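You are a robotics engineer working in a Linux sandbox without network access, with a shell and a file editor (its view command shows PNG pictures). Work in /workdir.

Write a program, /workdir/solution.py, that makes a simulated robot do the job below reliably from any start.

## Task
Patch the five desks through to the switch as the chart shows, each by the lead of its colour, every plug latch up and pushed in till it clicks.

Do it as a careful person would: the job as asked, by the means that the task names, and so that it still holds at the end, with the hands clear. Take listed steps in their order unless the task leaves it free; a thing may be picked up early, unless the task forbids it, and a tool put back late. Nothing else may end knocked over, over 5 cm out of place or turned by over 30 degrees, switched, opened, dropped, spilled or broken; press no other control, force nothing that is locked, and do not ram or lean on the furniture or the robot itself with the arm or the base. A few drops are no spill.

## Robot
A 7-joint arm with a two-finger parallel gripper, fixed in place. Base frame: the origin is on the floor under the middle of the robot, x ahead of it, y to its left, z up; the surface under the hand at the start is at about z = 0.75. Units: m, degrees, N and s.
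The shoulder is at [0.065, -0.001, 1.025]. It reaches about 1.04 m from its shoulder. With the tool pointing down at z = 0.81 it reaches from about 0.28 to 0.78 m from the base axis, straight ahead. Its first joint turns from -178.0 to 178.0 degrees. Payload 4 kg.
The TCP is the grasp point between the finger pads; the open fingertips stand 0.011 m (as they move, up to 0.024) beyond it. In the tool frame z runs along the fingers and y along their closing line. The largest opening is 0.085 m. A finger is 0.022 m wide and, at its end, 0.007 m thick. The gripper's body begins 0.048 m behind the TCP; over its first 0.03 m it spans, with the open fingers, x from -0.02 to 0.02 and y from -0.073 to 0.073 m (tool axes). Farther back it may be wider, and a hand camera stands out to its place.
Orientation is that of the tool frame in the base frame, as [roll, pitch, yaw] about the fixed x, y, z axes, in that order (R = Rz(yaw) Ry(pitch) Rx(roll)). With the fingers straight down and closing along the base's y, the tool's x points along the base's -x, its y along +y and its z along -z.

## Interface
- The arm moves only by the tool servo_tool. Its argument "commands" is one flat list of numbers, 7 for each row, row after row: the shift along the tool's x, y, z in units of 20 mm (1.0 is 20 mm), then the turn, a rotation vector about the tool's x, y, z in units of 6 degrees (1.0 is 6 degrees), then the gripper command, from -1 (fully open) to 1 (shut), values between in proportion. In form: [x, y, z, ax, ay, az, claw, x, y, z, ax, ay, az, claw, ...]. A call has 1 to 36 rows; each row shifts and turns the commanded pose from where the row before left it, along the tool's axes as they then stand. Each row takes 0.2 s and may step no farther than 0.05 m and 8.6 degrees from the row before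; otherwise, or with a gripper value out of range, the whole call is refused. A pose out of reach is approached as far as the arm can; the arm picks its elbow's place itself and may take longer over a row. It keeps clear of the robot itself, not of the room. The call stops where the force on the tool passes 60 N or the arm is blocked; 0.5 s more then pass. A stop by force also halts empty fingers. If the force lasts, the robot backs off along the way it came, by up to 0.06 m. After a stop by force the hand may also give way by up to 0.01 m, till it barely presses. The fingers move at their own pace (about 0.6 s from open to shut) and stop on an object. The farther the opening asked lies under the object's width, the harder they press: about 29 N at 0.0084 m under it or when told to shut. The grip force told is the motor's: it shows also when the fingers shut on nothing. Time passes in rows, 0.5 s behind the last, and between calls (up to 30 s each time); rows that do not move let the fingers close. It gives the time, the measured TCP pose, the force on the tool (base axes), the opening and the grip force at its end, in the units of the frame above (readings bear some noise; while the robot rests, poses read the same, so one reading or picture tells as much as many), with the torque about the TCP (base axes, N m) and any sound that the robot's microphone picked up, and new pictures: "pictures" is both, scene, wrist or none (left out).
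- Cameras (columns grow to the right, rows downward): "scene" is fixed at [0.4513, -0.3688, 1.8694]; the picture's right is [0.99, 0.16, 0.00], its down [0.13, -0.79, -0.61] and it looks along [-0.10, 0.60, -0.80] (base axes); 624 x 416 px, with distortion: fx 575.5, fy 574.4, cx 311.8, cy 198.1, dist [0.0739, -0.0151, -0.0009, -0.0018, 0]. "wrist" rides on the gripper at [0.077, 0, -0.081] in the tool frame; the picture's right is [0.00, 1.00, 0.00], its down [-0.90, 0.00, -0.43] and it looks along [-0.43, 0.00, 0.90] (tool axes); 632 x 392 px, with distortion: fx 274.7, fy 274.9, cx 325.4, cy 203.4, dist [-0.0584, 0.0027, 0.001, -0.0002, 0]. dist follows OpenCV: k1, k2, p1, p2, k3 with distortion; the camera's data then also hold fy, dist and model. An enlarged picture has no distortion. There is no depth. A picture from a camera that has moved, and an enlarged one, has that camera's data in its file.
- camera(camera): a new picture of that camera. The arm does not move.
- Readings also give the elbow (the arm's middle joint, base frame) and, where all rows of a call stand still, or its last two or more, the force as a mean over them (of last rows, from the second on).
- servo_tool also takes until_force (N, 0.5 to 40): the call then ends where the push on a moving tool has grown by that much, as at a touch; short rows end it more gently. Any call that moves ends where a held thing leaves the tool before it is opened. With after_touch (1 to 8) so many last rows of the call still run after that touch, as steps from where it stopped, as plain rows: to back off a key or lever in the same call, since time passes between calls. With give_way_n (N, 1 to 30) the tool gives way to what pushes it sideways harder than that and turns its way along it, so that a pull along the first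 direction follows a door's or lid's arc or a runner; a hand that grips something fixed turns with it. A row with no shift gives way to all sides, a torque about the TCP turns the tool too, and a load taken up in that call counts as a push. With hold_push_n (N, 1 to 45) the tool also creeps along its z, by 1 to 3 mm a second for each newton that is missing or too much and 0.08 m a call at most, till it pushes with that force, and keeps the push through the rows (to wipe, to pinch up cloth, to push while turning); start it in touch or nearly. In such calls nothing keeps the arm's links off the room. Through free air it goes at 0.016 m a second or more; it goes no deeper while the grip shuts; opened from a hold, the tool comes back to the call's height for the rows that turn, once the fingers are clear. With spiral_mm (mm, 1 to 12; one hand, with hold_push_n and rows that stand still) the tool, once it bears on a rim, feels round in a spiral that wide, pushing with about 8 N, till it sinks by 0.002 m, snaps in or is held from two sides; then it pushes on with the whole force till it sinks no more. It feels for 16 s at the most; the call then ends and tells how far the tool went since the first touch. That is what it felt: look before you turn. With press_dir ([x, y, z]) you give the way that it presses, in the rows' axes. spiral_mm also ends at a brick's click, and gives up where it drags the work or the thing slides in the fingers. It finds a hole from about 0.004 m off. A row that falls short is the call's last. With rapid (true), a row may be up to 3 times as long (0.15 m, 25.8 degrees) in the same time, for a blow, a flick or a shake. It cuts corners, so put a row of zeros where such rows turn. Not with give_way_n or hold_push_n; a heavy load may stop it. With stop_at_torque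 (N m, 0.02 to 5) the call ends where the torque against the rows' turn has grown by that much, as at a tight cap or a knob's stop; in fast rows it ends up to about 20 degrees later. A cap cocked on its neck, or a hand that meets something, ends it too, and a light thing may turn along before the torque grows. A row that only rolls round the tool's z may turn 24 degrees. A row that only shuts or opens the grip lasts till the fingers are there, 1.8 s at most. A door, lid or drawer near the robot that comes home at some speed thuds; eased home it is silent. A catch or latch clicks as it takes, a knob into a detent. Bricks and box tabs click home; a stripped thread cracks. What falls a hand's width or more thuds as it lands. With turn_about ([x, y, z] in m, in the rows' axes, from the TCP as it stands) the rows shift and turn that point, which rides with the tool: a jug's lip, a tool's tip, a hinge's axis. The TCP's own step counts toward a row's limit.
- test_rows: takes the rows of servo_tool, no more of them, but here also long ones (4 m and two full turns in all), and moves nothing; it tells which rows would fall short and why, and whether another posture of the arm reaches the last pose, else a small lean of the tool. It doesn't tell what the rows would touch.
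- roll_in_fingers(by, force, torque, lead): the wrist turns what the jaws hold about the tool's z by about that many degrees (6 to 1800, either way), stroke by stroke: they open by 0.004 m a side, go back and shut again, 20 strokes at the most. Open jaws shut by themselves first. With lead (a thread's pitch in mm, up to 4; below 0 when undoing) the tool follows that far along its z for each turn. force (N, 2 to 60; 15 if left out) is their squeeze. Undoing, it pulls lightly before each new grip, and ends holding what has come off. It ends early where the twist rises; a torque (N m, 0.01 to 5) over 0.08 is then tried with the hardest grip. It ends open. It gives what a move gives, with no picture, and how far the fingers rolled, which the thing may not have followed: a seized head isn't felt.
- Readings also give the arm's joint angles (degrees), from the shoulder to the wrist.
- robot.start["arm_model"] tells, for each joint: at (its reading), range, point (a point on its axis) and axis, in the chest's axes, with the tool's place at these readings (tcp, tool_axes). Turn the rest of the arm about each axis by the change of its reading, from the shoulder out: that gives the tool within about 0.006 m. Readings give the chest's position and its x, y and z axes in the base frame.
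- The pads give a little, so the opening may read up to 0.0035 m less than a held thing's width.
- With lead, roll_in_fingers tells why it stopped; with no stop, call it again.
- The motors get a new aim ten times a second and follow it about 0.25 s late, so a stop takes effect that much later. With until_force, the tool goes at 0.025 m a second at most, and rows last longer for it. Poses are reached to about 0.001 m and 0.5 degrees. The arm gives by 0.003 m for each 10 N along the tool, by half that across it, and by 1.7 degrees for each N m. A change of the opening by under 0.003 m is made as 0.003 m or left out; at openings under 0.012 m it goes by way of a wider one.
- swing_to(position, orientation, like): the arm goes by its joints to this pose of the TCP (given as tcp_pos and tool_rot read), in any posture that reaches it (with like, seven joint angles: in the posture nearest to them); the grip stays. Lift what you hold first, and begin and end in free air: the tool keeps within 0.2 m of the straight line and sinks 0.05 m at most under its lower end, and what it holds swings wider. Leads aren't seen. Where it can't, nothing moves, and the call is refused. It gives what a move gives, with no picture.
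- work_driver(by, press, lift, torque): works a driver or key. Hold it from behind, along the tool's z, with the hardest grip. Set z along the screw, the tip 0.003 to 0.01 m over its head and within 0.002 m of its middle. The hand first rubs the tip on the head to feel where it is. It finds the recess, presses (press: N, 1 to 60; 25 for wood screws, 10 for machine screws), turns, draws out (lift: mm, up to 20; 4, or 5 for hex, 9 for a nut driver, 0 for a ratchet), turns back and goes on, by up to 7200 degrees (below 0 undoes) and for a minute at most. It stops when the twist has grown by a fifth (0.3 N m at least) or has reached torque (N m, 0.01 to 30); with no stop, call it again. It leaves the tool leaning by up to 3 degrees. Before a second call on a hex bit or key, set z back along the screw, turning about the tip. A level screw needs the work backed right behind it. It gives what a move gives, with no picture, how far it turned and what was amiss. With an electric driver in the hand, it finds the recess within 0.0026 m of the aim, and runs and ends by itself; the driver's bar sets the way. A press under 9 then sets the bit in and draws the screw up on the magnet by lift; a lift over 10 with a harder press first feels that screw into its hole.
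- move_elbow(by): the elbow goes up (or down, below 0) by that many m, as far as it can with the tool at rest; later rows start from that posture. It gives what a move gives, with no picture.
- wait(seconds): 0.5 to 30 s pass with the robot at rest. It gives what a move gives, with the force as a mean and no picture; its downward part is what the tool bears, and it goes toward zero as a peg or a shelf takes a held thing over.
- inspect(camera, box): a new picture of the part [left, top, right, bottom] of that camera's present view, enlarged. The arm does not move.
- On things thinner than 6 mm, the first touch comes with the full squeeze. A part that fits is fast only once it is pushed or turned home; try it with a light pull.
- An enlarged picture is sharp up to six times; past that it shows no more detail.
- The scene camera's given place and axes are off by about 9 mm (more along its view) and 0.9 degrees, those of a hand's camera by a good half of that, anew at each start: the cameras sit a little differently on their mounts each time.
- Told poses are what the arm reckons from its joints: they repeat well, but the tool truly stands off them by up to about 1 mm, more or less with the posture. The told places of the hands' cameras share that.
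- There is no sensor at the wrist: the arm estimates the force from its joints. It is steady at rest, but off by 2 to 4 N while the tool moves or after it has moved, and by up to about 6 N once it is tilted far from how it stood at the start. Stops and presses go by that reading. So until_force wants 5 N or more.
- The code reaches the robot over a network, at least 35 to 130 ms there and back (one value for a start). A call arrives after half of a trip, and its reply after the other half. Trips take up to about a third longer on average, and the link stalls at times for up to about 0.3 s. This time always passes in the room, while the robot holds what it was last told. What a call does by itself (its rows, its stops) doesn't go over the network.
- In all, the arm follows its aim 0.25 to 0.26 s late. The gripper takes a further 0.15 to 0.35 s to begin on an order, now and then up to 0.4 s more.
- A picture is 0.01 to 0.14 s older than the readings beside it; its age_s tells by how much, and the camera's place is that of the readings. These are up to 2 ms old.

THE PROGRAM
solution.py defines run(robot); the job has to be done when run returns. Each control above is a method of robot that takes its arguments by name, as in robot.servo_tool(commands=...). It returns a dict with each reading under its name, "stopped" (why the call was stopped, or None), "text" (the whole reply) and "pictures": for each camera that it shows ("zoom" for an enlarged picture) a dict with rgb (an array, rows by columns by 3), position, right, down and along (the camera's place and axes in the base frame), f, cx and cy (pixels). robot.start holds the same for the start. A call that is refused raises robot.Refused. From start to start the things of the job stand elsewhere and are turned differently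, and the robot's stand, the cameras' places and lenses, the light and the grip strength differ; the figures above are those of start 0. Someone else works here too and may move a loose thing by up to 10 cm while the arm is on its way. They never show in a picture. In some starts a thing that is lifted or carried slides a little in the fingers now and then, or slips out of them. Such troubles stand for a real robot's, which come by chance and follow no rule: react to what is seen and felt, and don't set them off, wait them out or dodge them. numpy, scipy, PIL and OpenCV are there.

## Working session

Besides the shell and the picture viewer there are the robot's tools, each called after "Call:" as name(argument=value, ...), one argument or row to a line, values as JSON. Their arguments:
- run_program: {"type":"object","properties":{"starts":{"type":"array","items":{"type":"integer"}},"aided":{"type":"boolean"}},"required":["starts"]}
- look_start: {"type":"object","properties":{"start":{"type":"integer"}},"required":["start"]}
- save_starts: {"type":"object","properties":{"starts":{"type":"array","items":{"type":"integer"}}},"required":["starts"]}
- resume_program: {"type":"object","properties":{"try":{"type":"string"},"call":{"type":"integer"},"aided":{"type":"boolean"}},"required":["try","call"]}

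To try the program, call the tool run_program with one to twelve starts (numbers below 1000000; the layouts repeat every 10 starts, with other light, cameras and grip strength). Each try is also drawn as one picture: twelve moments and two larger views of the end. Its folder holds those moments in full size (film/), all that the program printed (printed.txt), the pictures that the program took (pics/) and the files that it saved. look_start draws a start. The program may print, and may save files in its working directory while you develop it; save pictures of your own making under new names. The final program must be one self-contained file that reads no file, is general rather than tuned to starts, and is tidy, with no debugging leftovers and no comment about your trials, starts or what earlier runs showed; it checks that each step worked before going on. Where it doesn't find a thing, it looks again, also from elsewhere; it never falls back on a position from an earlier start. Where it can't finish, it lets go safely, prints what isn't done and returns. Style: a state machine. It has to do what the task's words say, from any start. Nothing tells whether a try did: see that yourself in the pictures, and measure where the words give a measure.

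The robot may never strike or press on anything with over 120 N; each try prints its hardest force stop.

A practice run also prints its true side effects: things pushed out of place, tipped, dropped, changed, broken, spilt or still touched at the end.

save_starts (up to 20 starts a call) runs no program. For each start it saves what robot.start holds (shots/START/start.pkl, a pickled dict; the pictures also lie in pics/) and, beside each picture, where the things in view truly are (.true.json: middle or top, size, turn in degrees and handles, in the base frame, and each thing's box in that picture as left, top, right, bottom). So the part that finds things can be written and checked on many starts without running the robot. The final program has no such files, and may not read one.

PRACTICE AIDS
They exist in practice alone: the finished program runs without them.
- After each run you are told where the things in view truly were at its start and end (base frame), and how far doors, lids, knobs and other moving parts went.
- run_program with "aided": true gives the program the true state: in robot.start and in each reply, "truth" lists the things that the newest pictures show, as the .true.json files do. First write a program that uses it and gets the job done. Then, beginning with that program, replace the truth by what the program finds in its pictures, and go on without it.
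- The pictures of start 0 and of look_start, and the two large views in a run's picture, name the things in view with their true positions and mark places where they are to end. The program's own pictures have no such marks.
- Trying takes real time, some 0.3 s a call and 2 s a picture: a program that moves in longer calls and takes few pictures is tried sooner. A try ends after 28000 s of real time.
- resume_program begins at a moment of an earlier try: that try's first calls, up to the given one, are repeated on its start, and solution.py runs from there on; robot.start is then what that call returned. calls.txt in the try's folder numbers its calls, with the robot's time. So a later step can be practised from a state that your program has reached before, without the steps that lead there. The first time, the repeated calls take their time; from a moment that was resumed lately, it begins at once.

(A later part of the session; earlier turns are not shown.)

```bash
cd /workdir && cat src/g_grasp.py
```

```text
@dataclass
class Grasp:
    """The tool's pose with the open fingertips on the table.  They come down `run_up` behind it
    and slide forward, which sweeps other cables off the plug.  Rolled, they also slide in from the side."""
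    pos: np.ndarray
    axes: np.ndarray
    heading: float
    gap: float
    lean: float
    roll: float
    run_up: float

    @property
    def landing(self):
        return self.pos - level_axes(self.heading) @ [self.run_up, (self.roll - np.clip(self.roll, -15, 15)) / 6 * MM, 0]


def rolled_axes(heading, lean, roll):
    return Rotation.from_rotvec(level_axes(heading)[:, 0] * math.radians(roll)).as_matrix() @ tool_axes(heading, lean)


def grasp_at(bench, point, heading, gap, lean=0.0, roll=0.0, run_up=0.0):
    axes = rolled_axes(heading, lean, roll)
    tips = bench.above(point, np.abs(axes[2, :2]) @ [11 * MM, gap / 2 + 7 * MM])
    return Grasp(tips - axes[:, 2] * TIP, axes, heading, gap, lean, roll, run_up)


def hand_is_clear(plan, pos, axes, gap, margin=2 * MM):
    """Whether the hand can come straight down to this pose past the boxes and the seated plugs."""
    heights = np.arange(0, 80, 3) * MM
    out, half = gap / 2 + np.interp(heights, *HAND.T), np.where(heights < 37 * MM, 11 * MM, 14 * MM)
    points = pos + np.vstack([np.column_stack([x * half, y * out, TIP - heights])
                              for x in (-1, 0, 1) for y in (-1, -0.5, 0, 0.5, 1)]) @ axes.T
    low = points[points[:, 2] < plan.bench.table + BOX_HEIGHT + margin]
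    if any((box.distance(low) < margin).any() for box in plan.bench.boxes):
        return False
    for plug in plan.seated:
        x, y, z = ((low - plug.pos) @ plug.axes).T
        if ((x > TAIL - 8 * MM) & (np.abs(y) < BOOT[1] + margin) & (z < BOOT[2] + margin)).any():
            return False
    return True


def can_reach(point, heading, lean=0.0):
    """Whether the hand can hover over this point of the table with that heading."""
    hover = np.append(point[:2], TABLE_Z + HOVER)
    return abs(wrap(heading - bearing(point - SHOULDER))) < 152 and 0.28 < stretch(hover, heading, lean) < 0.72


def clutter(plan, plugs):
    """The plan's obstacles: 1 for a cable, 4 for a plug."""
    image = np.float32(plan.leads >= 0)
    for plug in plugs:
        paint_hull(image, plan.cells(plug.hull()), 4)
    return image


def clutter_around(plan, plug, others, length):
    """The obstacles that stay when the plug is moved with that length of its cable."""
    moved = np.zeros(plan.leads.shape, np.uint8)
    course = np.vstack([plug.at(NOSE[0]), plug.cable[:round(length / LINK)]])
    cv2.polylines(moved, [plan.cells(course).round().astype(np.int32)], False, 1, round(24 * MM / plan.cell))
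    image = clutter(plan, others)
    return np.where(moved & (plan.leads == plug.lead) & (image < 4), 0, image)


def under_fingers(plan, image, grasp, start, end):
    """The image under the fingertips while they slide from `start` to `end`, behind the grasp."""
    out = np.arange(-1, 10, 1.5) + grasp.gap / 2 / MM
    points = patch(np.arange(-start / MM - 12, 12.1 - end / MM, 2), [*out, *-out])
    return plan.lookup(grasp.pos + grasp.axes[:, 2] * TIP + points @ level_axes(grasp.heading).T, image)


def is_covered(plan, plug):
    leads = plan.lookup(plug.pos + patch(range(-20, 31), (-3, 0, 3)) @ plug.axes.T)
    return ((leads >= 0) & (leads != plug.lead)).sum() > 5


def plan_grasp(plan, plug, others, lean, tilt):
    """The plainest way to take the plug by its boot, with the camera behind it and the hand rolled
    by about `tilt`, or None."""
    if not can_reach(plug.pos, plug.heading):
        return None
    image = clutter(plan, others)
    paint_hull(image, plan.cells(plug.hull(1.5 * MM)), 0)
    covered = is_covered(plan, plug)
    best_cost, best = math.inf, None
    for roll, gap, back, run_up in product((0, 8, -8, 13, -13), (22, 19), (2, 7, 11, -4), range(0, 49, 6)):
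        cost = roll ** 2 / 32 + (22 - gap) / 4 + max(back, -3 * back) / 6 + run_up / 15 + (run_up > 0)
        if cost >= best_cost or abs(tilt + roll) > 42:
            continue
        grasp = grasp_at(plan.bench, plug.at(-back * MM), plug.heading, gap * MM, lean, tilt + roll, run_up * MM)
        landing = under_fingers(plan, image, grasp, grasp.run_up, grasp.run_up)
        if landing.mean() > 0.01:
            if covered or run_up or roll or landing.max() > 1:
                continue
            cost += 2
        if under_fingers(plan, image, grasp, grasp.run_up, 0).max() > 1:
            cost += 3
        if cost < best_cost and all(hand_is_clear(plan, pos, grasp.axes, grasp.gap) and plan.bench.to_edge(pos) > 0
                                    for pos in (grasp.pos, grasp.landing)):
            best_cost, best = cost, grasp
    return best


def crowding(plan, image, pos, heading):
    """How poor a place this is for a plug that is to be picked up."""
    bench, axes = plan.bench, level_axes(heading)
    near = plan.lookup(pos + patch(range(-36, 37, 3), range(-27, 28, 3)) @ axes.T, image).mean()
    wide = plan.lookup(pos + patch(range(-54, 55, 6), range(-48, 49, 6)) @ axes.T, image).mean()
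    ahead, left, _ = (pos - bench.middle) @ bench.axes
    astray = max(0, 85 * MM - bench.room(pos)) + max(0, ahead + 60 * MM) + 3 * max(0, 50 * MM - bench.to_edge(pos), abs(left) - 0.4)
    grasp = grasp_at(bench, pos, heading, OPEN)
    awkward = not (can_reach(pos, heading - 15) and can_reach(pos, heading + 15) and hand_is_clear(plan, grasp.pos, grasp.axes, OPEN, 12 * MM))
    return 30 * near + 15 * wide + astray / (15 * MM) + 4 * awkward


def other_way_round(cable):
    """Where a cable crosses itself at a flat angle, it may as well run round that loop the other way."""
    crossings = np.argwhere(np.triu(cdist(cable, cable) < 1.5 * CABLE_WIDTH, 20))
    start, end = max(crossings, key=lambda crossing: crossing[0] - crossing[1], default=(0, 0))
    return np.vstack([cable[:start], cable[end:start:-1], cable[end:]])


def plan_tow(plan, plug, others, vain):
    """A grasp on the plug's cable, away from the spots where that was in vain, and points and
    headings for the hand that bring the plug into the open.  None if the cable has no free stretch."""
    bench, image = plan.bench, clutter(plan, others)
    best_cost, best = math.inf, None
    for k in range(3, min(len(plug.cable) - 3, round(0.6 * CABLE_LENGTH / LINK)), 2):
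        length = k * LINK
        if length / (60 * MM) + 1 > best_cost:
            break
        spot, heading = plug.cable[k], bearing(plug.cable[k - 2] - plug.cable[k + 2])
        grasp = grasp_at(bench, spot, heading if can_reach(spot, heading) else heading + 180, 17 * MM)
        if (under_fingers(plan, image, grasp, 2 * MM, -2 * MM).mean() > 0.01 or bench.to_edge(spot) < 15 * MM
                or not can_reach(spot, grasp.heading) or not hand_is_clear(plan, grasp.pos, grasp.axes, grasp.gap, 3 * MM)):
            continue
        liftable = plug.score and length < 90 * MM and not plan.on_top(plug, length + 30 * MM)
        around = clutter_around(plan, plug, others, length + (0.03 if liftable else 0.1))
        effort = length / (60 * MM) + 4 * sum(np.linalg.norm((old - spot)[:2]) < 35 * MM for old in vain)
        cost, path = (plan_swing if liftable else plan_pull)(plan, plug, around, grasp, length, best_cost - effort)
        if path:
            best_cost, best = cost + effort, (grasp, spot, path)
    return best


def may_tow(plan, plug, grasp, length, hand, turn):
    """Whether the hand may go there with the cable, held that far from the plug."""
    def strain(point):
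        left = (point - bench.middle) @ bench.axes[:, 1]
        taut = [np.linalg.norm(point - seated.at(TAIL)) + length + plug.unseen + 50 * MM - CABLE_LENGTH
                for seated in plan.seated if seated.lead == plug.lead]
        return np.array([55 * MM - bench.to_edge(point), abs(left) - WORKING_WIDTH / 2, *taut])

    bench, heading = plan.bench, grasp.heading + turn
    return ((strain(hand) <= np.maximum(strain(grasp.pos), 0)).all() and can_reach(hand, heading)
            and hand_is_clear(plan, hand, tool_axes(heading), grasp.gap, 3 * MM))


def plan_pull(plan, plug, around, grasp, length, best_cost):
    """The cheapest straight pull that trails the plug into the open, and its cost."""
    rod, best = (plug.pos - grasp.pos)[:2], None
    reach, k = np.linalg.norm(rod) + plug.unseen, round(length / LINK)
    for angle in range(-100, 101, 20):
        way, path = level_axes(bearing(plug.cable[k + 2] - plug.cable[k - 2]) + angle)[:, 0], []
        trailer, turn = grasp.pos[:2] + unit(rod) * reach, 0
        for n in range(1, 31):
            hand, cost = grasp.pos + way * n * 10 * MM, n / 10 + abs(angle) / 150
            trailer = hand[:2] + unit(trailer - hand[:2]) * reach
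            turn += np.clip(wrap(bearing(trailer - hand[:2]) - bearing(rod) - turn), -7, 7)
            if cost > best_cost or not may_tow(plan, plug, grasp, length, hand, turn):
                break
            path.append((hand + UP * 18 * MM, grasp.heading + turn))
            if n >= 4 and n % 2 == 0:
                trailing = plug.heading if reach > 0.15 else bearing(rod)
                cost += crowding(plan, around, plan.bench.above(trailer, BOOT[2]), trailing + turn)
                if cost < best_cost:
                    best_cost, best = cost, [(grasp.pos + UP * 18 * MM, grasp.heading), path[-1]]
    return best_cost, best


def plan_swing(plan, plug, around, grasp, length, best_cost):
    """The cheapest way to lift the plug by a short bit of its cable and lay it in the open, and its cost."""
    rod, best = (plug.pos - grasp.pos) * [1, 1, 0], None
    for shift, turn in product(patch(range(-144, 145, 18), range(-144, 145, 18)), (0, 25, -25, 50, -50)):
        cost = np.linalg.norm(shift) / (70 * MM) + abs(turn) / 50
        hand, swung = grasp.pos + shift, level_axes(turn) @ rod
        if cost > best_cost or np.linalg.norm(shift + swung - rod) < 30 * MM:
            continue
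        cost += crowding(plan, around, plan.bench.above(hand + swung, BOOT[2]), plug.heading + turn)
        if cost < best_cost and may_tow(plan, plug, grasp, length, hand, turn):
            lift, heading = UP * (length + 45 * MM), grasp.heading + turn
            best_cost, best = cost, [(grasp.pos + lift, grasp.heading), (hand + lift + unit(swung) * length / 2, heading),
                                     (hand + UP * 18 * MM, heading)]
    return best_cost, best


def brink(bench, plug):
    """Where the plug's cable runs over the table's edge, or None."""
    return next((point for point in plug.cable if bench.to_edge(point) < 0), None)


def winding(plug, twin):
    """Above zero for a pair's left plug: its cable turns to its right, and its twin lies there."""
    ways = np.diff(plug.cable[::4], axis=0)
    turn = wrap(np.diff(np.degrees(np.arctan2(ways[:, 1], ways[:, 0])))).sum()
    return turn + 60 * unit(plug.pos - twin.pos) @ plug.axes[:, 1]


@dataclass(eq=False)
class Siding:
    """Where a lead waits for its turn: the places of its plugs, then points along it.  With a path
    for the shut fingers, it has to be drawn there by its bend."""
    outline: np.ndarray
    cost: float
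    path: list = None


def outline_of(plugs):
    return np.vstack([plugs[0].pos, plugs[-1].pos, *(plug.at(20 * MM) for plug in plugs),
                      *(plug.cable[:round(CABLE_LENGTH / LINK / len(plugs)):4] for plug in plugs)])


def hemmed_in(plan, pos, heading):
    grasp = grasp_at(plan.bench, pos, heading, OPEN)
    return not (can_reach(pos, heading) and plan.bench.to_edge(pos) > 15 * MM and hand_is_clear(plan, grasp.pos, grasp.axes, OPEN))


def hook_at(plan, point, heading, gap=0.0):
    """The pose that has the fingertips on this point, or None.  Far out they lean, and then
    turn away from the robot."""
    bench = plan.bench
    lean, turn = (np.interp(stretch(bench.above(point, HOVER)), span, [0, 30]) for span in ([0.68, 0.78], [0.78, 0.85]))
    heading += np.clip(wrap(bearing(point - SHOULDER) - heading), -turn, turn)
    hook = grasp_at(bench, point + level_axes(heading)[:, 0] * min(lean / 3, 8) * MM, heading, gap, lean)
    on_table = bench.to_edge(point) > 20 * MM and abs((point - bench.middle) @ bench.axes[:, 1]) < WORKING_WIDTH / 2
    return hook if on_table and can_reach(hook.pos, heading, lean) and hand_is_clear(plan, hook.pos, hook.axes, gap, 4 * MM) else None


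def find_bend(plugs):
    """The middle of a free lead's cable and the way into that bend, or None if the lead isn't folded."""
    cable, between = max((plug.cable for plug in plugs), key=len), (plugs[0].pos + plugs[-1].pos) / 2
    if len(plugs) < 2 or len(cable) * LINK < 0.58 * CABLE_LENGTH:
        return None
    k = max(range(round(0.4 * CABLE_LENGTH / LINK), min(round(0.6 * CABLE_LENGTH / LINK), len(cable) - 7)),
            key=lambda k: np.linalg.norm(cable[k] - between))
    inward = unit(cable[k - 7] + cable[k + 7] - 2 * cable[k])
    return (cable[k], inward) if inward @ unit(between - cable[k]) > 0.6 else None


def within_reach(pos, heading=0.0, lean=0.0):
    """The point, or one that is nearer to the robot."""
    while stretch(pos, heading, lean) > 0.705:
        pos = pos - unit((pos - SHOULDER) * [1, 1, 0]) * 5 * MM
    return pos


def plan_hoist(plan, plugs, others, jacks):
    """A grasp on a free lead's bend, and points, headings and leans for the hand that lift the lead
    and lay it down: its plugs in the open, its bend in front of its jacks.  Or None."""
    found = find_bend(plugs)
    if not found:
        return None
    bench, (bend, inward) = plan.bench, found
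    image = np.where(plan.leads == plugs[0].lead, 0, clutter(plan, others))
    side = min((90, -90), key=lambda side: abs(wrap(bearing(inward) + side - bearing(bend - SHOULDER))))
    grasp = hook_at(plan, bend, bearing(inward) + side)
    if grasp:
        facing = level_axes(grasp.heading - side)[:, 0]
        spot = min((point for plug in plugs for point in plug.cable if np.linalg.norm(point - bend) < 15 * MM), key=facing.dot)
        grasp = hook_at(plan, spot + facing * 3 * MM, bearing(inward) + side, 20 * MM)
    if not grasp or under_fingers(plan, image, grasp, 0, 0).mean() > 0.01:
        return None
    cost, middle, heading = min(landings(plan, image, others, jacks), key=lambda landing: landing[0])
    global INFO; INFO = cost, middle, heading
    if cost > 6:
        return None
    up = [bench.above(bend + inward * along, height) for along, height in ((0.02, 0.12), (0.12, 0.25), (0.24, 0.37))]
    path = [(within_reach(pos, grasp.heading, grasp.lean), grasp.heading, grasp.lean) for pos in up] + [(within_reach(up[-1]), grasp.heading, 0)]
    twist = wrap(heading + side - bearing(middle - SHOULDER))
    for along, height in ((15, 370), (5, 335), (-65, 305), (-155, 230), (-235, 120), (-275, 42)):
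        pos = bench.above(middle + level_axes(heading)[:, 0] * along * MM, height * MM)
        azimuth = bearing(pos - SHOULDER)
        path.append((pos, azimuth + np.clip(twist + wrap(bearing(middle - SHOULDER) - azimuth), -150, 150), 0))
    return grasp, spot, path


def landings(plan, image, others, jacks):
    """Places for the middle between a hoisted lead's plugs: cost, point and heading."""
    bench = plan.bench
    waiting = np.float32(np.isin(plan.solid, [plug.lead for plug in others]))
    for front, left, turn, side in product(range(120, 241, 15), range(220, 421, 20), (60, 75, 90, 105), (1, -1)):
        middle, heading = bench.spot(-front * MM, side * left * MM, BOOT[2]), bench.heading + side * turn
        axes = level_axes(heading)
        bend = middle - axes[:, 0] * CABLE_LENGTH / 2
        if stretch(bench.above(middle + axes[:, 0] * 15 * MM, 0.37)) < 0.715 and bench.to_edge(bend) > 60 * MM:
            yield (np.mean([crowding(plan, image, middle + axes[:, 1] * y * MM, heading) for y in (-65, -30, 30, 65)]) * 2
                   + 60 * plan.lookup(middle + patch(range(-300, 0, 6), range(-54, 55, 3)) @ axes.T, waiting).mean()
                   + max(drag_of(bend, jack) for jack in jacks) / (40 * MM) + abs(turn - 80) / 30 + abs(left - 340) / 200), middle, heading


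def drag_of(bend, jack):
    """How far a lead's bend is dragged when one of its plugs is taken to the jack."""
    return max(0, np.linalg.norm(jack - bend) - CABLE_LENGTH / 2 - 30 * MM)


def round_about(bench, plugs, goal):
    """Points that take the first plug round its lead's bend to the goal, so that its cable doesn't push the bend away."""
    found = find_bend(plugs)
    if not found:
        return []
    start, end = ((point - found[0]) * [1, 1, 0] for point in (plugs[0].pos, goal))
    swing = wrap(bearing(end) - bearing(start))
    points = [found[0] + level_axes(turn) @ start * 0.9 for turn in np.linspace(0, swing, 2 + int(abs(swing) / 50))[1:-1]]
    return [bench.above(point, HOVER + 30 * MM) - bench.axes[:, 0] * max(0, bench.to_edge(point) - bench.depth) for point in points]


def plan_sidings(plan, plugs, others):
    """The places that a free lead can be drawn to by its bend.  It keeps its shape and swings into
    line like a trailer."""
    found = find_bend(plugs)
    if not found:
        return []
    (bend, inward), outline, sidings = found, outline_of(plugs), []
    room = ndimage.distance_transform_edt((clutter(plan, plugs + others) == 0) & (plan.leads != HIDDEN)) * plan.cell
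    spots = bend + patch(range(16, 31, 2), range(-6, 7, 2)) @ level_axes(bearing(inward)).T
    spot = max(spots, key=lambda spot: min(plan.lookup(spot, room), 18 * MM))
    if plan.lookup(spot, room) <= 12 * MM:
        return []
    foreign = np.float32((plan.solid >= 0) & (plan.solid != plugs[0].lead))
    in_the_way = cv2.dilate(foreign, np.ones((round(14 * MM / plan.cell),) * 2))
    axis = (bend - outline[:2].mean(0)) * [1, 1, 0]
    heading = min(bearing(axis) + 90, bearing(axis) - 90, key=lambda heading: abs(wrap(heading - bearing(bend - SHOULDER))))
    contact = bend + unit(spot - bend) * (7 * MM + CABLE_WIDTH / 2)
    for angle in range(-60, 61, 15):
        way, cost = level_axes(bearing(axis) + angle)[:, 0], 1.5 + abs(angle) / 45
        path = [hook_at(plan, spot, heading), hook_at(plan, contact, heading)]
        for n in range(1, 29):
            lag = 2 * math.atan(math.tan(math.radians(angle / 2)) * math.exp(-n * 10 * MM / np.linalg.norm(axis)))
            turn, point = angle - math.degrees(lag), contact + way * n * 10 * MM
            moved = point + (outline - contact) @ level_axes(turn).T
            path.append(hook_at(plan, point, heading + turn))
            # Leaning along their way, the fingertips would ride up on the cable.
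            if any(hook is None for hook in path) or path[-1].axes[:, 2] @ way > 0.1 or plan.lookup(point, in_the_way):
                break
            cost += 0.03 + 0.5 * plan.lookup(moved[:2], in_the_way).sum()
            if n % 3 == 1 and n > 1 and hook_at(plan, point + way * 12 * MM, heading + turn):
                poor = sum(6 * hemmed_in(plan, pos, plug.heading + turn) for pos, plug in zip(moved, plugs))
                brim = np.interp(plan.bench.to_edge(moved).min() / MM, [0, 15, 35], [12, 3, 0])
                sidings.append(Siding(moved, cost + poor + brim, path.copy()))
    return sidings


def jostling(first, later, beneath):
    """How much two waiting leads get in each other's way, for all pairs of their sidings.  Worst
    is to lift the first from beneath the later."""
    a, b = (np.array([siding.outline[:, :2] for siding in sidings]) for sidings in (first, later))
    gaps = cdist(a.reshape(-1, 2), b.reshape(-1, 2)).reshape(a.shape[:2] + b.shape[:2]) / MM
    touching = np.interp(gaps.min((1, 3)), [10, 25], [10 + 4 * beneath, 0])
    touching[0, 0] = 14 * beneath
    return (touching + np.interp(gaps[:, :2].min(3), [16, 34], [3, 0]).sum(1)
            + np.interp(gaps[..., :2].min(1), [16, 34], [1.5, 0]).sum(2))


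def exposure(bench, seats, spots):
    """How much a lead in these seats gets in the way of plugs at these spots.  It comes to lie in
    a V that points at the robot, and covers them or shuts them in."""
    right, left = sorted(((seat.at(TAIL) - bench.middle) @ bench.axes[:, :2] for seat in seats), key=lambda tail: tail[1])
    sag = np.array([0.92 * math.sqrt(max(CABLE_LENGTH ** 2 - np.sum((left - right) ** 2), 0)) / 2, 0])
    corners = np.array([right, right - 0.2 * sag, (left + right) / 2 - sag, left - 0.2 * sag, left])
    course = np.linspace(corners[:-1], corners[1:], 20).reshape(-1, 2)
    spots = (spots - bench.middle) @ bench.axes[:, :2]
    distance = np.linalg.norm(spots[..., None, :] - course, axis=-1).min(-1)
    inside = spots[..., 0] > np.interp(spots[..., 1], corners[1:4, 1], corners[1:4, 0], math.inf, math.inf)
    return np.interp(np.where(inside, -distance, distance) / MM, [-60, -30, 15, 55], [2.5, 6, 6, 0])
```

```bash
cd /workdir && cat src/a_head.py src/b_arm.py; cat dev/t31.py
```

```text
"""Patch five desks through to a switch as the patch chart shows.

The wrist camera finds the two boxes, calibrates its own mount on their jacks and labels, and
reads the chart.  Then, plug by plug: look, grip from above, carry, measure plug and jack in one
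picture, push till the latch clicks, let go.  `Job` is the state machine.
"""
import math
from collections import Counter, defaultdict
from dataclasses import dataclass, field, replace
from enum import Enum, auto
from itertools import combinations, permutations, product, takewhile

import cv2
import numpy as np
from scipy import ndimage
from scipy.optimize import least_squares
from scipy.spatial.distance import cdist
from scipy.spatial.transform import Rotation

MM = 0.001
UP = np.array([0.0, 0.0, 1.0])
TABLE_Z = 0.75
WORKING_WIDTH = 1.08
LEADS = 5

# The boxes.  Heights are above the table.
PORTS, PITCH = 6, 38 * MM
BOX_WIDTH, BOX_DEPTH, BOX_HEIGHT = 249 * MM, 105 * MM, 60 * MM
JACK_HEIGHT, FRAME_HEIGHT = 30 * MM, 30.9 * MM
FRAME_SIZE, LABEL_SIZE, LABEL_BACK = (19.2 * MM, 18.9 * MM), (33.4 * MM, 22.5 * MM), 15.1 * MM

# A plug, from the middle of its coloured boot: x toward the nose, z toward the latch.
BOOT = np.array([12.2, 7.0, 6.0]) * MM
NOSE = np.array([30.2, 5.85, 4.05]) * MM
LATCH = np.array([10.2, 2.1, 7.1]) * MM
TAIL = -22.4 * MM
SEATED = 13.5 * MM
CABLE_LENGTH, CABLE_WIDTH = 0.555, 4.6 * MM

# The hand.
FULL_GAP, OPEN = 85 * MM, 22 * MM
TIP, HOVER = 24.5 * MM, 100 * MM
# Its outline beside the jaws: height over the fingertips, and how far it stands out from a pad.
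HAND = np.array([[0, 7.5], [6, 10], [12, 13], [39, 14], [46, 29], [60, 37], [80, 48]]) * MM

# The arm: its shoulder, the way from its wrist to the TCP, and how far it gives for each newton.
SHOULDER = np.array([0.065, 0.0, 1.025])
WRIST, GIVE = 0.31, 0.3 * MM


def unit(v):
    return np.asarray(v, float) / max(np.linalg.norm(v), 1e-12)


def wrap(degrees):
    return (degrees + 180) % 360 - 180


def bearing(v):
    return math.degrees(math.atan2(v[1], v[0]))


def level_axes(heading):
    """Columns: ahead, left and up, for a heading in degrees."""
    return Rotation.from_euler("z", heading, degrees=True).as_matrix()


def tool_axes(heading, lean=0.0):
    """Fingers down, or leaning ahead; they close across the heading and the camera is behind."""
    return Rotation.from_euler("yz", [180 - lean, heading], degrees=True).as_matrix()


def rectangle(middle, a, b):
    return np.array([middle - a - b, middle + a - b, middle + a + b, middle - a + b])


def stretch(pos, heading=0.0, lean=0.0):
    """How far the wrist is from the shoulder.  The elbow is straight at 0.73."""
    return np.linalg.norm(pos - WRIST * tool_axes(heading, lean)[:, 2] - SHOULDER)


def lean_for(pos, heading, most=16):
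    """The least lean that brings the pose within easy reach."""
    return min(range(0, most + 1, 4), key=lambda lean: max(stretch(pos, heading, lean), 0.695))
class Arm:
    """Absolute moves on top of the robot's relative rows."""

    def __init__(self, robot):
        self.robot = robot
        self.claw = -1.0
        self.heard = ""
        self.note(robot.start)
        self.aim_here()

    def note(self, reply):
        self.pos = np.array(reply["tcp_pos"], float)
        self.axes = Rotation.from_euler("xyz", reply["tool_rot"], degrees=True).as_matrix()
        self.force = np.array(reply["contact_force"], float)
        self.gap = reply["finger_gap"]
        self.joints = reply["joint angles"]
        self.stopped = reply["stopped"]
        self.fell_short = any(key.startswith("out of reach") for key in reply)
        self.heard += str(reply.get("heard") or "")

    def aim_here(self):
        self.aim, self.aim_axes = self.pos.copy(), self.axes.copy()

    @property
    def heading(self):
        return bearing(self.aim_axes[:, 1]) - 90

    @property
    def lean(self):
        z = self.aim_axes[:, 2]
        return math.degrees(math.atan2(z @ level_axes(self.heading)[:, 0], -z[2]))

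    def follow(self, poses, rest=1, **options):
        """Runs through the poses, one row each.  True if nothing stopped the move."""
        while poses:
            batch, poses = poses[:34], poses[34:]
            rows, pos, axes = [], self.aim, self.aim_axes
            for to, to_axes in batch:
                turn = Rotation.from_matrix(axes.T @ to_axes).as_rotvec(degrees=True)
                rows += [*(axes.T @ (to - pos) / 0.02), *(turn / 6), self.claw]
                pos, axes = to, to_axes
            if not poses:
                rows += [0, 0, 0, 0, 0, 0, self.claw] * rest
            self.note(self.robot.servo_tool(commands=[float(r) for r in rows], **options))
            if self.stopped and "row's line" in self.stopped:
                way = unit(pos - self.aim)
                self.aim = self.aim + way * ((self.pos - self.aim) @ way)
                if not np.allclose(axes, self.aim_axes, atol=0.01):
                    self.aim_axes = self.axes.copy()
                return False
            if self.stopped or self.fell_short:
                self.aim_here()
                return False
            self.aim, self.aim_axes = pos.copy(), axes.copy()
        if np.linalg.norm(self.force) < 6:
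            # The commanded pose isn't reported; unloaded readings scatter round it.
            slip = Rotation.from_matrix(self.aim_axes.T @ self.axes).as_rotvec()
            self.aim = self.aim + 0.3 * (self.pos - self.aim)
            self.aim_axes = self.aim_axes @ Rotation.from_rotvec(0.3 * slip).as_matrix()
        return True

    def line(self, to, axes=None, step=0.03, **options):
        """A straight move, with at most a small turn."""
        axes = self.aim_axes if axes is None else axes
        turn = Rotation.from_matrix(self.aim_axes.T @ axes).as_rotvec()
        n = max(1, math.ceil(np.linalg.norm(to - self.aim) / step),
                math.ceil(math.degrees(np.linalg.norm(turn)) / 5))
        return self.follow([(self.aim + (to - self.aim) * s,
                             self.aim_axes @ Rotation.from_rotvec(turn * s).as_matrix())
                            for s in np.arange(1, n + 1) / n], **options)

    def turn_to(self, to, heading):
        """The turn to that pose which doesn't pass the heading that faces the robot."""
        before, after = bearing(self.aim - SHOULDER), bearing(to - SHOULDER)
        return wrap(heading - after) - wrap(self.heading - before) + wrap(after - before)

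    def travel(self, to, heading, lean=0.0, step=0.04, spin=7.5, **options):
        """A move with any turn."""
        turn, tilt = self.turn_to(to, heading), lean - self.lean
        roll = Rotation.from_matrix(tool_axes(self.heading, self.lean).T @ self.aim_axes)
        angle = math.hypot(turn, tilt) + math.degrees(roll.magnitude())
        n = max(1, math.ceil(np.linalg.norm(to - self.aim) / step), math.ceil(angle / spin))
        return self.follow([(self.aim + (to - self.aim) * s,
                             tool_axes(self.heading + turn * s, self.lean + tilt * s)
                             @ Rotation.from_rotvec(roll.as_rotvec() * (1 - s)).as_matrix())
                            for s in np.arange(1, n + 1) / n], rest=2, **options)

    def rise_to(self, z, step=0.03):
        return self.aim[2] >= z or self.line(np.append(self.aim[:2], z), step=step, rest=0)

    def touch(self, way, force=6.0):
        """Moves along `way` till it meets something.  True if it did."""
        return not self.line(self.aim + way, step=4 * MM, rest=0, until_force=force)

    def open_to(self, gap):
        claw = 1 - 2 * gap / FULL_GAP
        if claw != self.claw:
            self.claw = claw
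            self.follow([(self.aim, self.aim_axes)], rest=0)

    def press(self, way, force, rows, **options):
        """Pushes along `way` (base axes) with a steady force."""
        if self.follow([(self.aim, self.aim_axes)] * rows, rest=0, hold_push_n=force,
                       press_dir=[float(v) for v in self.aim_axes.T @ way], **options):
            self.aim = self.aim + way * ((self.pos - self.aim - GIVE * self.force) @ way)

    def relax(self, way):
        """Takes a push along `way` off."""
        self.line(self.aim + way * (GIVE * self.force @ way), step=6 * MM)

    def reset_posture(self):
        """Elbow up, and the last joint mid-range when the camera is behind the fingers."""
        azimuth = bearing(self.pos - SHOULDER)
        first = 1 if self.joints[2] > 0 else -1
        for reach, height, lean in ((0.42, 1.12, 0), (0.5, 1.15, 20), (0.35, 1.2, 10), (0.58, 1.25, 50)):
            for side in (first, -first):
                pos = SHOULDER * [1, 1, 0] + level_axes(azimuth) @ [reach, 0, height]
                rot = Rotation.from_matrix(tool_axes(azimuth, lean)).as_euler("xyz", degrees=True)
                like = [azimuth + side * 20, 25, side * 30, 85, side * 160, -75, 0]
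                try:
                    self.note(self.robot.swing_to(position=pos.tolist(), orientation=rot.tolist(), like=like))
                except self.robot.Refused:
                    continue
                self.aim_here()
                if self.joints[5] < 0:
                    return True
        return False

    def raise_elbow(self):
        try:
            self.note(self.robot.move_elbow(by=0.3))
        except self.robot.Refused:
            pass


# offline hoist plans
exec(open('/workdir/dev/lib.py').read())
import os
from multiprocessing import Pool
cv2.setNumThreads(1)
def one(run):
    S=states(run);out=[];seen=set()
    for st in S:
        if st[1]!='INSPECT' or not os.path.exists(f'/workdir/tmp/ov/{run}_{st[0]:03d}.pkl'): continue
        l=st[2]['plug']['lead']
        if l in seen or any(s[0]==l and s[3] for s in st[3]): continue
        seen.add(l);pl,socks,T,vs=load_ov(f'{run}_{st[0]:03d}');b=pl.bench
        ps=sorted(pl.loose_plugs(l),key=lambda p:-b.to_edge(p.pos));others=[q for k in {s.lead for s in socks if not s.filled}-{l} for q in pl.loose_plugs(k)]
        L=lambda p:'(%4.0f,%4.0f)'%tuple(((p-b.middle)@b.axes)[:2]/MM);f=find_bend(ps);jacks=[s.seat().pos for s in socks if s.lead==l]
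        if not f: out.append(f'{run[-3:]}:{st[0]} {l} no bend');continue
        d=min(drag_of(f[0],j) for j in jacks)
        if d<0.06: continue
        globals()['INFO']=None;t0=time.time();h=plan_hoist(pl,ps,others,jacks)
        out.append(f'{run[-3:]}:{st[0]} {l} n{len(others)//2} bend{L(f[0])} drag {d*1e3:.0f} '+(f'lean {h[0].lean:.0f}' if h else 'NONE')+(f' cost {INFO[0]:.1f} {L(INFO[1])} {INFO[2]-b.heading:.0f}' if INFO else ''))
    return out
if __name__=='__main__':
    for o in Pool(2).map(one,[os.path.basename(r) for a in sys.argv[1:] for r in sorted(glob.glob(f'/workdir/runs/{a}*'))]): print('\n'.join(o))
```

```bash
cd /workdir && cat src/f_plug.py
```

```text
BARE, HIDDEN = -1, -2
LINK = 4 * MM


class Palette:
    """Tells the leads apart by the hues that the chart gives them."""

    def __init__(self, white, hues):
        self.white, self.hues = white, np.array(hues)

    def classify(self, view):
        """For each pixel the lead that it shows, or BARE."""
        hue, saturation, chroma = colour_of(cv2.GaussianBlur(view.rgb, (0, 0), 0.7), self.white)
        off = np.abs(wrap(hue[..., None] - self.hues))
        lead = off.argmin(2)
        # Green is the palest lead, and shadows tend to blue.
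        least = np.where(np.abs(self.hues - 140) < 40, 0.2, 0.3)[lead]
        vivid = (off.min(2) < 30) & (saturation > least) & (chroma > 0.07)
        leads = np.full(lead.shape, BARE, np.int16)
        for k in range(len(self.hues)):
            own = np.where(vivid & (lead == k), chroma, 0)
            leads[own > 0.48 * cv2.dilate(own, np.ones((7, 7)))] = k
        return leads


def paint_hull(image, pixels, value):
    hull = cv2.convexHull(np.clip(pixels, -5000, 5000).round().astype(np.int32))
    cv2.fillConvexPoly(image, hull, value)


def block(middle, axes, low, high):
    """The eight corners of a cuboid that is given in local coordinates."""
    return middle + np.array([[x, y, z] for x in (low[0], high[0]) for y in (low[1], high[1])
                              for z in (low[2], high[2])]) @ axes.T


def patch(xs, ys):
    """A level grid of points, given in millimetres."""
    return np.stack(np.meshgrid(xs, ys, [0.0], indexing="ij"), -1).reshape(-1, 3) * MM


@dataclass(eq=False)
class Plug:
    lead: int
    pos: np.ndarray
    axes: np.ndarray
    score: float = 0.0
    cable: np.ndarray = None
    unseen: float = 0.0

    @property
    def heading(self):
        return bearing(self.axes[:, 0])

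    def at(self, x, y=0.0, z=0.0):
        return self.pos + self.axes @ [x, y, z]

    def hull(self, margin=0.0):
        return block(self.pos, self.axes, np.array([TAIL, -BOOT[1], -BOOT[2]]) - margin,
                     np.array([NOSE[0], BOOT[1], BOOT[2]]) + margin)


class Plan:
    """The table from above: which lead lies where."""

    def __init__(self, views, palette, bench, seated, middle, axes, reach, cell):
        self.bench, self.seated, self.seen_from = bench, seated, views[0].pos
        self.middle, self.axes, self.cell = bench.above(middle, 7 * MM), axes, cell
        xs, ys = (np.arange(-r, r, cell) for r in reach)
        self.corner = np.array([xs[0], ys[0]])
        points = grid(self.middle, axes[:, 0], xs, axes[:, 1], ys)
        self.leads = np.full(points.shape[:2], HIDDEN, np.int16)
        for view in views:
            leads = palette.classify(view)
            for solid in [box.corners() for box in bench.boxes] + [plug.hull(1.5 * MM) for plug in seated]:
                paint_hull(leads, view.project(solid), HIDDEN)
            pixels = view.project(points).astype(np.float32)
            seen = cv2.remap(leads, pixels[..., 0], pixels[..., 1], cv2.INTER_NEAREST, borderValue=HIDDEN)
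            self.leads = np.where(self.leads == HIDDEN, seen, self.leads)
        behind = (points - bench.middle) @ bench.axes[:, 0] > BOX_DEPTH
        self.leads[behind] = self.leads[[0, -1]] = self.leads[:, [0, -1]] = HIDDEN
        # Where two colours meet, they blend into specks of a third.
        self.solid = np.where(self.leads >= 0, BARE, self.leads)
        for lead in range(LEADS):
            parts, _ = ndimage.label(self.leads == lead)
            self.solid[(parts > 0) & (np.bincount(parts.ravel())[parts] * cell ** 2 > 50 * MM ** 2)] = lead

    def cells(self, points):
        return ((np.asarray(points) - self.middle) @ self.axes[:, :2] - self.corner) / self.cell

    def points(self, rows_and_columns):
        return self.middle + (self.corner + rows_and_columns[..., ::-1] * self.cell) @ self.axes[:, :2].T

    def parallax(self, point):
        """How far a cable that lies on the table is from where the plan has it."""
        sight = point - self.seen_from
        return sight * [1, 1, 0] * (self.bench.table + CABLE_WIDTH / 2 - self.middle[2]) / sight[2]

    def lookup(self, points, image=None):
        image = self.leads if image is None else image
        column, row = np.moveaxis(np.round(self.cells(points)).astype(int), -1, 0)
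        return image[np.clip(row, 0, image.shape[0] - 1), np.clip(column, 0, image.shape[1] - 1)]

    def mask(self, chosen, blur):
        return cv2.GaussianBlur(np.float32(chosen), (0, 0), blur / self.cell)

    def search(self, lead):
        """The plugs of one lead: a coloured boot, its tail behind, and no colour beside or ahead."""
        def share(xs, ys, image):
            return np.array([self.lookup(spots[:, None] + patch(xs, ys) @ level_axes(heading).T, image).mean(1)
                             for heading in headings])

        own = self.mask(self.leads == lead, 0.9 * MM)
        maybe = own + 0.5 * self.mask((self.leads != lead) & (self.leads >= 0), 0.9 * MM)
        size, stride = round(11 * MM / self.cell), round(1.5 * MM / self.cell)
        likely = (cv2.blur(maybe, (size, size)) > 0.62) & (cv2.blur(own, (2 * size, 2 * size)) > 0.2)
        spots, headings = self.points(np.argwhere(likely[::stride, ::stride]) * stride), np.arange(0, 360, 5)
        if not len(spots):
            return []
        flanks = np.sort([0.5 * share((-9, -3, 3, 9), [side * 10], own) + 0.3 * share((-19, -23), [side * 6.5], own)
                          for side in (1, -1)], axis=0)
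        scores = (share(range(-10, 11, 4), (-5.5, -2, 2, 5.5), maybe) + 0.4 * share(range(-30, -13, 3), (-1, 1), maybe)
                  - 0.5 * share((15.5, 19, 23, 27), (-4, 0, 4), own) - 0.8 * flanks[0] - 0.2 * flanks[1]) / 1.4
        plugs = []
        while scores.max() > 0.58:
            turn, spot = np.unravel_index(scores.argmax(), scores.shape)
            plugs.append(Plug(lead, spots[spot] - UP * MM, level_axes(headings[turn]), scores.max()))
            local = (spots - spots[spot]) @ plugs[-1].axes
            scores[:, (np.abs(local[:, 0]) < 24 * MM) & (np.abs(local[:, 1]) < 10 * MM)] = 0
        return plugs

    def trace(self, lead, start, heading=None):
        """The course of a cable from a point on it, followed under others, up to a boot or as far as it shows."""
        own, filled = self.mask(self.leads == lead, 1.5 * MM), self.mask(self.leads != BARE, 1.5 * MM)
        gain = 1.3 * np.clip(2 * own - 0.6, 0, 1) + 1.1 * filled - 1.3
        boots = ndimage.distance_transform_edt(ndimage.distance_transform_edt(own > 0.5) * self.cell < 6.2 * MM) * self.cell < 5 * MM
        start, turns = np.append(start[:2], self.middle[2]), np.radians([-24, -13, -6, 0, 6, 13, 24])
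        if heading is None:
            paths, angles = np.tile(start, (18, 1, 1)), np.radians(np.arange(0, 360, 20))
        else:
            paths = (start + np.outer(np.arange(-3, 4) * MM, level_axes(heading)[:, 1]))[:, None]
            angles = np.full(len(paths), math.radians(heading))
        scores, in_boot, best_score, best = np.zeros(len(paths)), np.zeros(len(paths)), 0, paths[3]
        for n in range(round(1.08 * CABLE_LENGTH / LINK)):
            parent = np.repeat(np.arange(len(paths)), len(turns))
            turn = np.tile(turns, len(paths))
            angles = angles[parent] + turn
            ends = paths[parent, -1] + LINK * np.column_stack([np.cos(angles), np.sin(angles), 0 * angles])
            in_boot = in_boot[parent] + ((in_boot[parent] > 0) | self.lookup(ends, boots) & (n > 6))
            scores = scores[parent] + self.lookup(ends, gain) - np.where(in_boot, 30, 3) * turn ** 2 - 100 * (in_boot > 6)
            order = np.argsort(-scores)
            kinds = np.column_stack([ends[order, :2] / (2 * MM), angles[order] / 0.2]).round()
            keep = order[np.sort(np.unique(kinds, axis=0, return_index=True)[1])[:120]]
            paths = np.concatenate([paths[parent[keep]], ends[keep, None]], 1)
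            angles, scores, in_boot = angles[keep], scores[keep], in_boot[keep]
            if scores[0] > best_score:
                best_score, best = scores[0], paths[0]
            if scores[0] < best_score - 25:
                break
            if n > 12:
                column, row = self.cells(paths[0, -12]).round().astype(int)
                spent = gain[max(row - 3, 0):max(row + 4, 0), max(column - 3, 0):max(column + 4, 0)]
                spent[:] = np.minimum(spent, -0.2)
        return best

    def whole_course(self, lead):
        """The course of a cable, traced both ways from its longest piece."""
        parts, count = ndimage.label(self.leads == lead)
        if not count:
            return []
        windows = ndimage.find_objects(parts)
        cells = np.argwhere(parts == 1 + max(range(count), key=lambda k: sum(side.stop - side.start for side in windows[k])))
        half = self.trace(lead, self.points(cells[len(cells) // 2]))
        return half if len(half) < 13 else np.vstack([half[:-10:-1], self.trace(lead, half[-10], bearing(half[-13] - half[-9]))])

    def loose_plugs(self, lead):
        """The free ends of a lead, each with the course of its cable.  An end that doesn't look
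        like a plug, as under other cables or over the table's edge, has the score zero."""
        def end_of(course, unseen):
            way = unit(course[-6] - course[-11])
            near = [p for p in plugs if np.linalg.norm(p.pos[:2] - course[-2, :2]) < 25 * MM and p.axes[:, 0] @ way > 0.5
                    and np.linalg.norm(course[-20:] - p.at(TAIL), axis=1).min() < 6 * MM]
            plug = near[0] if near else Plug(lead, self.bench.above(course[-3], BOOT[2]), level_axes(bearing(way)))
            tail = np.linalg.norm(course[-20:] - plug.at(TAIL), axis=1)[::-1].argmin()
            return Plug(lead, plug.pos, plug.axes, plug.score, course[::-1][tail:], 0 if near else max(unseen, 0))

        plugs = self.search(lead)
        ends = [plug for plug in self.seated if plug.lead == lead]
        seated = len(ends)
        for plug in plugs:
            if plug.score > 0.74 and len(ends) < 2:
                plug.cable = self.trace(lead, plug.at(TAIL), plug.heading + 180)
                if len(plug.cable) > 12 or plug.score > 0.85:
                    ends.append(plug)
        if len(ends) < 2:
            course = self.trace(lead, ends[0].at(TAIL), ends[0].heading + 180) if ends else []
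            whole = self.whole_course(lead) if len(course) * LINK < 0.85 * CABLE_LENGTH else []
            if len(whole) > len(course) + 10:
                backward = ends and np.linalg.norm(whole[-1] - ends[0].pos) < np.linalg.norm(whole[0] - ends[0].pos)
                course = whole[::-1] if backward else whole
            if len(course) > 24:
                unseen = (CABLE_LENGTH - len(course) * LINK) / (2 - len(ends))
                ends += [end_of(way, unseen) for way in (course, course[::-1])[:2 - len(ends)]]
        return ends[seated:]

    def on_top(self, plug, length=CABLE_LENGTH):
        """The leads whose colour shows on the plug or on that length of its cable, and HIDDEN if part of it can't be seen."""
        cable = plug.cable[:round(length / LINK) + 1]
        points = cable[:-1, None] + np.diff(cable, axis=0)[:, None] * np.arange(0, 1, MM / LINK)[:, None]
        leads = self.lookup(np.vstack([points.reshape(-1, 3), plug.pos + patch(range(-22, 31), [0]) @ plug.axes.T]), self.solid)
        return {lead for lead in (HIDDEN, *range(LEADS)) if lead != plug.lead and (leads == lead).sum() > 2}

    def touching(self, lead):
        near = cv2.dilate(np.uint8(self.solid == lead), np.ones((round(9 * MM / self.cell),) * 2))
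        return set(np.unique(self.solid[near > 0]).tolist())


def boot_shapes():
    """Points on the skin of the boot, of its tail and of the first bit of cable: three convex parts."""
    radius = 1.5 * MM
    ball = np.array([unit(np.array(v) - 1.0) for v in np.ndindex(3, 3, 3) if v != (1, 1, 1)]) * radius
    boot = (block(np.zeros(3), np.eye(3), radius - BOOT, BOOT - radius)[:, None] + ball).reshape(-1, 3)
    turn = np.linspace(0, 2 * np.pi, 16, endpoint=False)

    def ring(x, r):
        return np.column_stack([np.full(16, x), r * np.cos(turn), r * np.sin(turn)])

    return [boot, np.vstack([ring(-BOOT[0], 4.8 * MM), ring(TAIL, 3.2 * MM)]),
            np.vstack([ring(TAIL, 2.3 * MM), ring(TAIL - 12 * MM, 2.3 * MM)])]


BOOT_SHAPES = boot_shapes()


def outside(pixels, shape):
    """How far the pixels lie outside the convex hull of the shape; below zero inside."""
    hull = shape[cv2.convexHull(shape.astype(np.float32), returnPoints=False)[:, 0]]
    edge = np.roll(hull, -1, 0) - hull
    normal = edge[:, ::-1] * [1, -1] / np.linalg.norm(edge, axis=1, keepdims=True)
    return (pixels @ normal.T - (hull * normal).sum(1)).max(1)


def fit_plug(view, leads, guess, spread, reach=2.5 * MM, nose=None, start=None):
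    """Fits the plug's outline to that of its colour in the picture.  `spread` is how far the guess
    may be off (three shifts, three turns, in its own axes); `nose` may give the pixel of the middle
    of its tip's upper edge.  The score is the share of the boot's outline that the picture bears out."""
    def posed(x):
        return Plug(guess.lead, guess.at(*x[:3]), guess.axes @ Rotation.from_rotvec(x[3:6]).as_matrix())

    def distances(x, pixels):
        plug = posed(x)
        return np.min([outside(pixels, view.project(plug.pos + s @ plug.axes.T)) for s in BOOT_SHAPES], 0) * pixel + x[6]

    def residuals(x, pixels, limit):
        misses = np.tanh(distances(x, pixels) / limit) * limit / (0.2 * MM) * math.sqrt(pixel / (8 * MM))
        parts = [misses, x[:6] / spread, [x[6] / (0.3 * MM)]]
        if nose is not None:
            parts.append((view.project(posed(x).at(NOSE[0], 0, NOSE[2])) - nose) * pixel / (0.07 * MM))
        return np.concatenate(parts)

    own = np.uint8(leads == guess.lead)
    outlines, _ = cv2.findContours(cv2.morphologyEx(own, cv2.MORPH_CLOSE, np.ones((3, 3))), cv2.RETR_LIST, cv2.CHAIN_APPROX_NONE)
    if not outlines:
        return Plug(guess.lead, guess.pos, guess.axes)
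    rim = np.concatenate(outlines)[:, 0]
    foreign = cv2.dilate(np.uint8((leads >= 0) & (leads != guess.lead)), np.ones((5, 5)))
    rim = rim[(foreign[rim[:, 1], rim[:, 0]] == 0) & (rim > 0).all(1) & (rim < np.array(own.shape[::-1]) - 1).all(1)].astype(float)
    pixel = (guess.pos - view.pos) @ view.axes[:, 2] / view.f
    x = np.zeros(7)
    if start is not None:
        x[:6] = *((start.pos - guess.pos) @ guess.axes), *Rotation.from_matrix(guess.axes.T @ start.axes).as_rotvec()
    for limit in (reach, reach / 2, 0.6 * MM):
        near = rim[np.abs(distances(x, rim)) < 1.5 * limit]
        x = least_squares(residuals, x, args=(near, limit), x_scale=[MM, MM, MM, 0.05, 0.05, 0.05, MM], max_nfev=12).x
    plug = posed(x)
    outline = cv2.convexHull(view.project(plug.pos + BOOT_SHAPES[0] @ plug.axes.T).astype(np.float32))
    on_boot = np.abs(outside(rim, outline[:, 0].astype(float)) * pixel + x[6]) < 0.5 * MM
    plug.score = on_boot.sum() / cv2.arcLength(outline, True)
    return plug


def latch_roll(view, leads, plug):
    """How far the plug is rolled to its right, told by where the grey latch bites into the boot's
    colour.  None if it doesn't, as when the plug is on its side or upside down."""
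    cell = 0.1 * MM
    xs, ys = np.arange(20, 170) * cell, np.arange(-110, 111) * cell
    points = grid(plug.at(0, 0, BOOT[2]), plug.axes[:, 0], xs, -plug.axes[:, 1], ys)
    own, bare = (np.uint8(view.sample(points, np.float32(leads == lead)) > 0.5) for lead in (plug.lead, BARE))
    parts, count = ndimage.label(own)
    if not count:
        return None
    boot, hull = parts == np.bincount(parts[parts > 0]).argmax(), np.zeros_like(own)
    paint_hull(hull, np.argwhere(boot)[:, ::-1], 1)
    depths = ndimage.grey_opening((hull & bare)[:, xs > xs[boot.any(0)].max() - 5 * MM].sum(1) * cell, 10)
    if depths.max() < 0.55 * MM:
        return None
    across = ys[depths > 0.55 * depths.max()] - ys[boot.any(1)].mean()
    side = math.copysign(1, across.mean())
    inner = np.clip(min(side * across) / np.hypot(*LATCH[1:]), -1, 1)
    return side * max(math.degrees(math.asin(inner) + math.atan2(*LATCH[1:])), 0)


def latch_side(view, plug):
    """1 if the latch rather shows as a thin line on the plug's right, -1 if on its left."""
    def line_on(side):
        line = np.linspace([11, -7 * side, 0], [20, -5.5 * side, 0], 30) * MM
        seen = view.sample(plug.pos + (line + patch([0], np.arange(-2.4, 2.5, 0.2))[:, None]) @ plug.axes.T, shades)
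        a, b = (np.median(seen[4:-4] - flank, 1) for flank in (seen[:-8], seen[8:]))
        return np.maximum(np.minimum(a, b), np.minimum(-a, -b)).max()

    shades = np.log(view.rgb + 15)
    return max(1, -1, key=line_on)


def nose_tip(view, plug):
    """The middle of the tip's upper edge in the picture, where it stands out against a dark box."""
    grey = view.rgb.mean(2)
    top, (ahead, left, _) = plug.at(0, 0, NOSE[2]), plug.axes.T
    steps, inside = np.arange(-3.5, 3.5, 0.05) * MM, np.arange(-4.5, 4.6, 0.5) * MM
    profile = view.sample(grid(top, ahead, NOSE[0] + steps, left, inside), grey).mean(0)
    if profile[:20].mean() < 1.4 * profile.min():
        return None
    tip = NOSE[0] + edge_between(ndimage.gaussian_filter1d(profile, 2), steps)
    steps, inside = np.arange(-1.2, 1.2, 0.03) * MM, tip - np.arange(1, 4, 0.25) * MM
    corners = []
    for side in (left, -left):
        profile = view.sample(grid(top, side, NOSE[1] + steps, ahead, inside), grey).mean(0)
        corners.append(top + ahead * tip + side * (NOSE[1] + edge_between(ndimage.gaussian_filter1d(profile, 2), steps)))
    return view.project(np.mean(corners, 0))


def locate_jack(view, box, index):
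    """The middle of the jack's opening in this picture, or None if it isn't there to be seen."""
    def pattern(y, z):
        frame = (np.abs(y) < FRAME_SIZE[0] / 2) & (np.abs(z + JACK_HEIGHT - FRAME_HEIGHT) < FRAME_SIZE[1] / 2)
        opening = (np.abs(y) < 6.55 * MM) & (np.abs(z) < 4.55 * MM)
        notch = (np.abs(y) < 2.85 * MM) & (np.abs(z - 6.6 * MM) < 1.3 * MM)
        return cv2.GaussianBlur(np.float32(frame & ~opening & ~notch), (0, 0), 1.5)

    cell, play = 0.1 * MM, 40
    ys, zs = np.arange(-75 - play, 76 + play) * cell, np.arange(-20 - play, 119 + play) * cell
    seen = view.sample(grid(box.port(index), box.axes[:, 1], ys, UP, zs), np.log(view.rgb.mean(2) + 8))
    likeness = cv2.matchTemplate(seen, pattern(*np.meshgrid(ys[play:-play], zs[play:-play])), cv2.TM_CCOEFF_NORMED)
    _, best, _, (column, row) = cv2.minMaxLoc(likeness)
    return box.port(index) + (box.axes[:, 1] * (column - play) + UP * (row - play)) * cell if best > 0.6 else None
```

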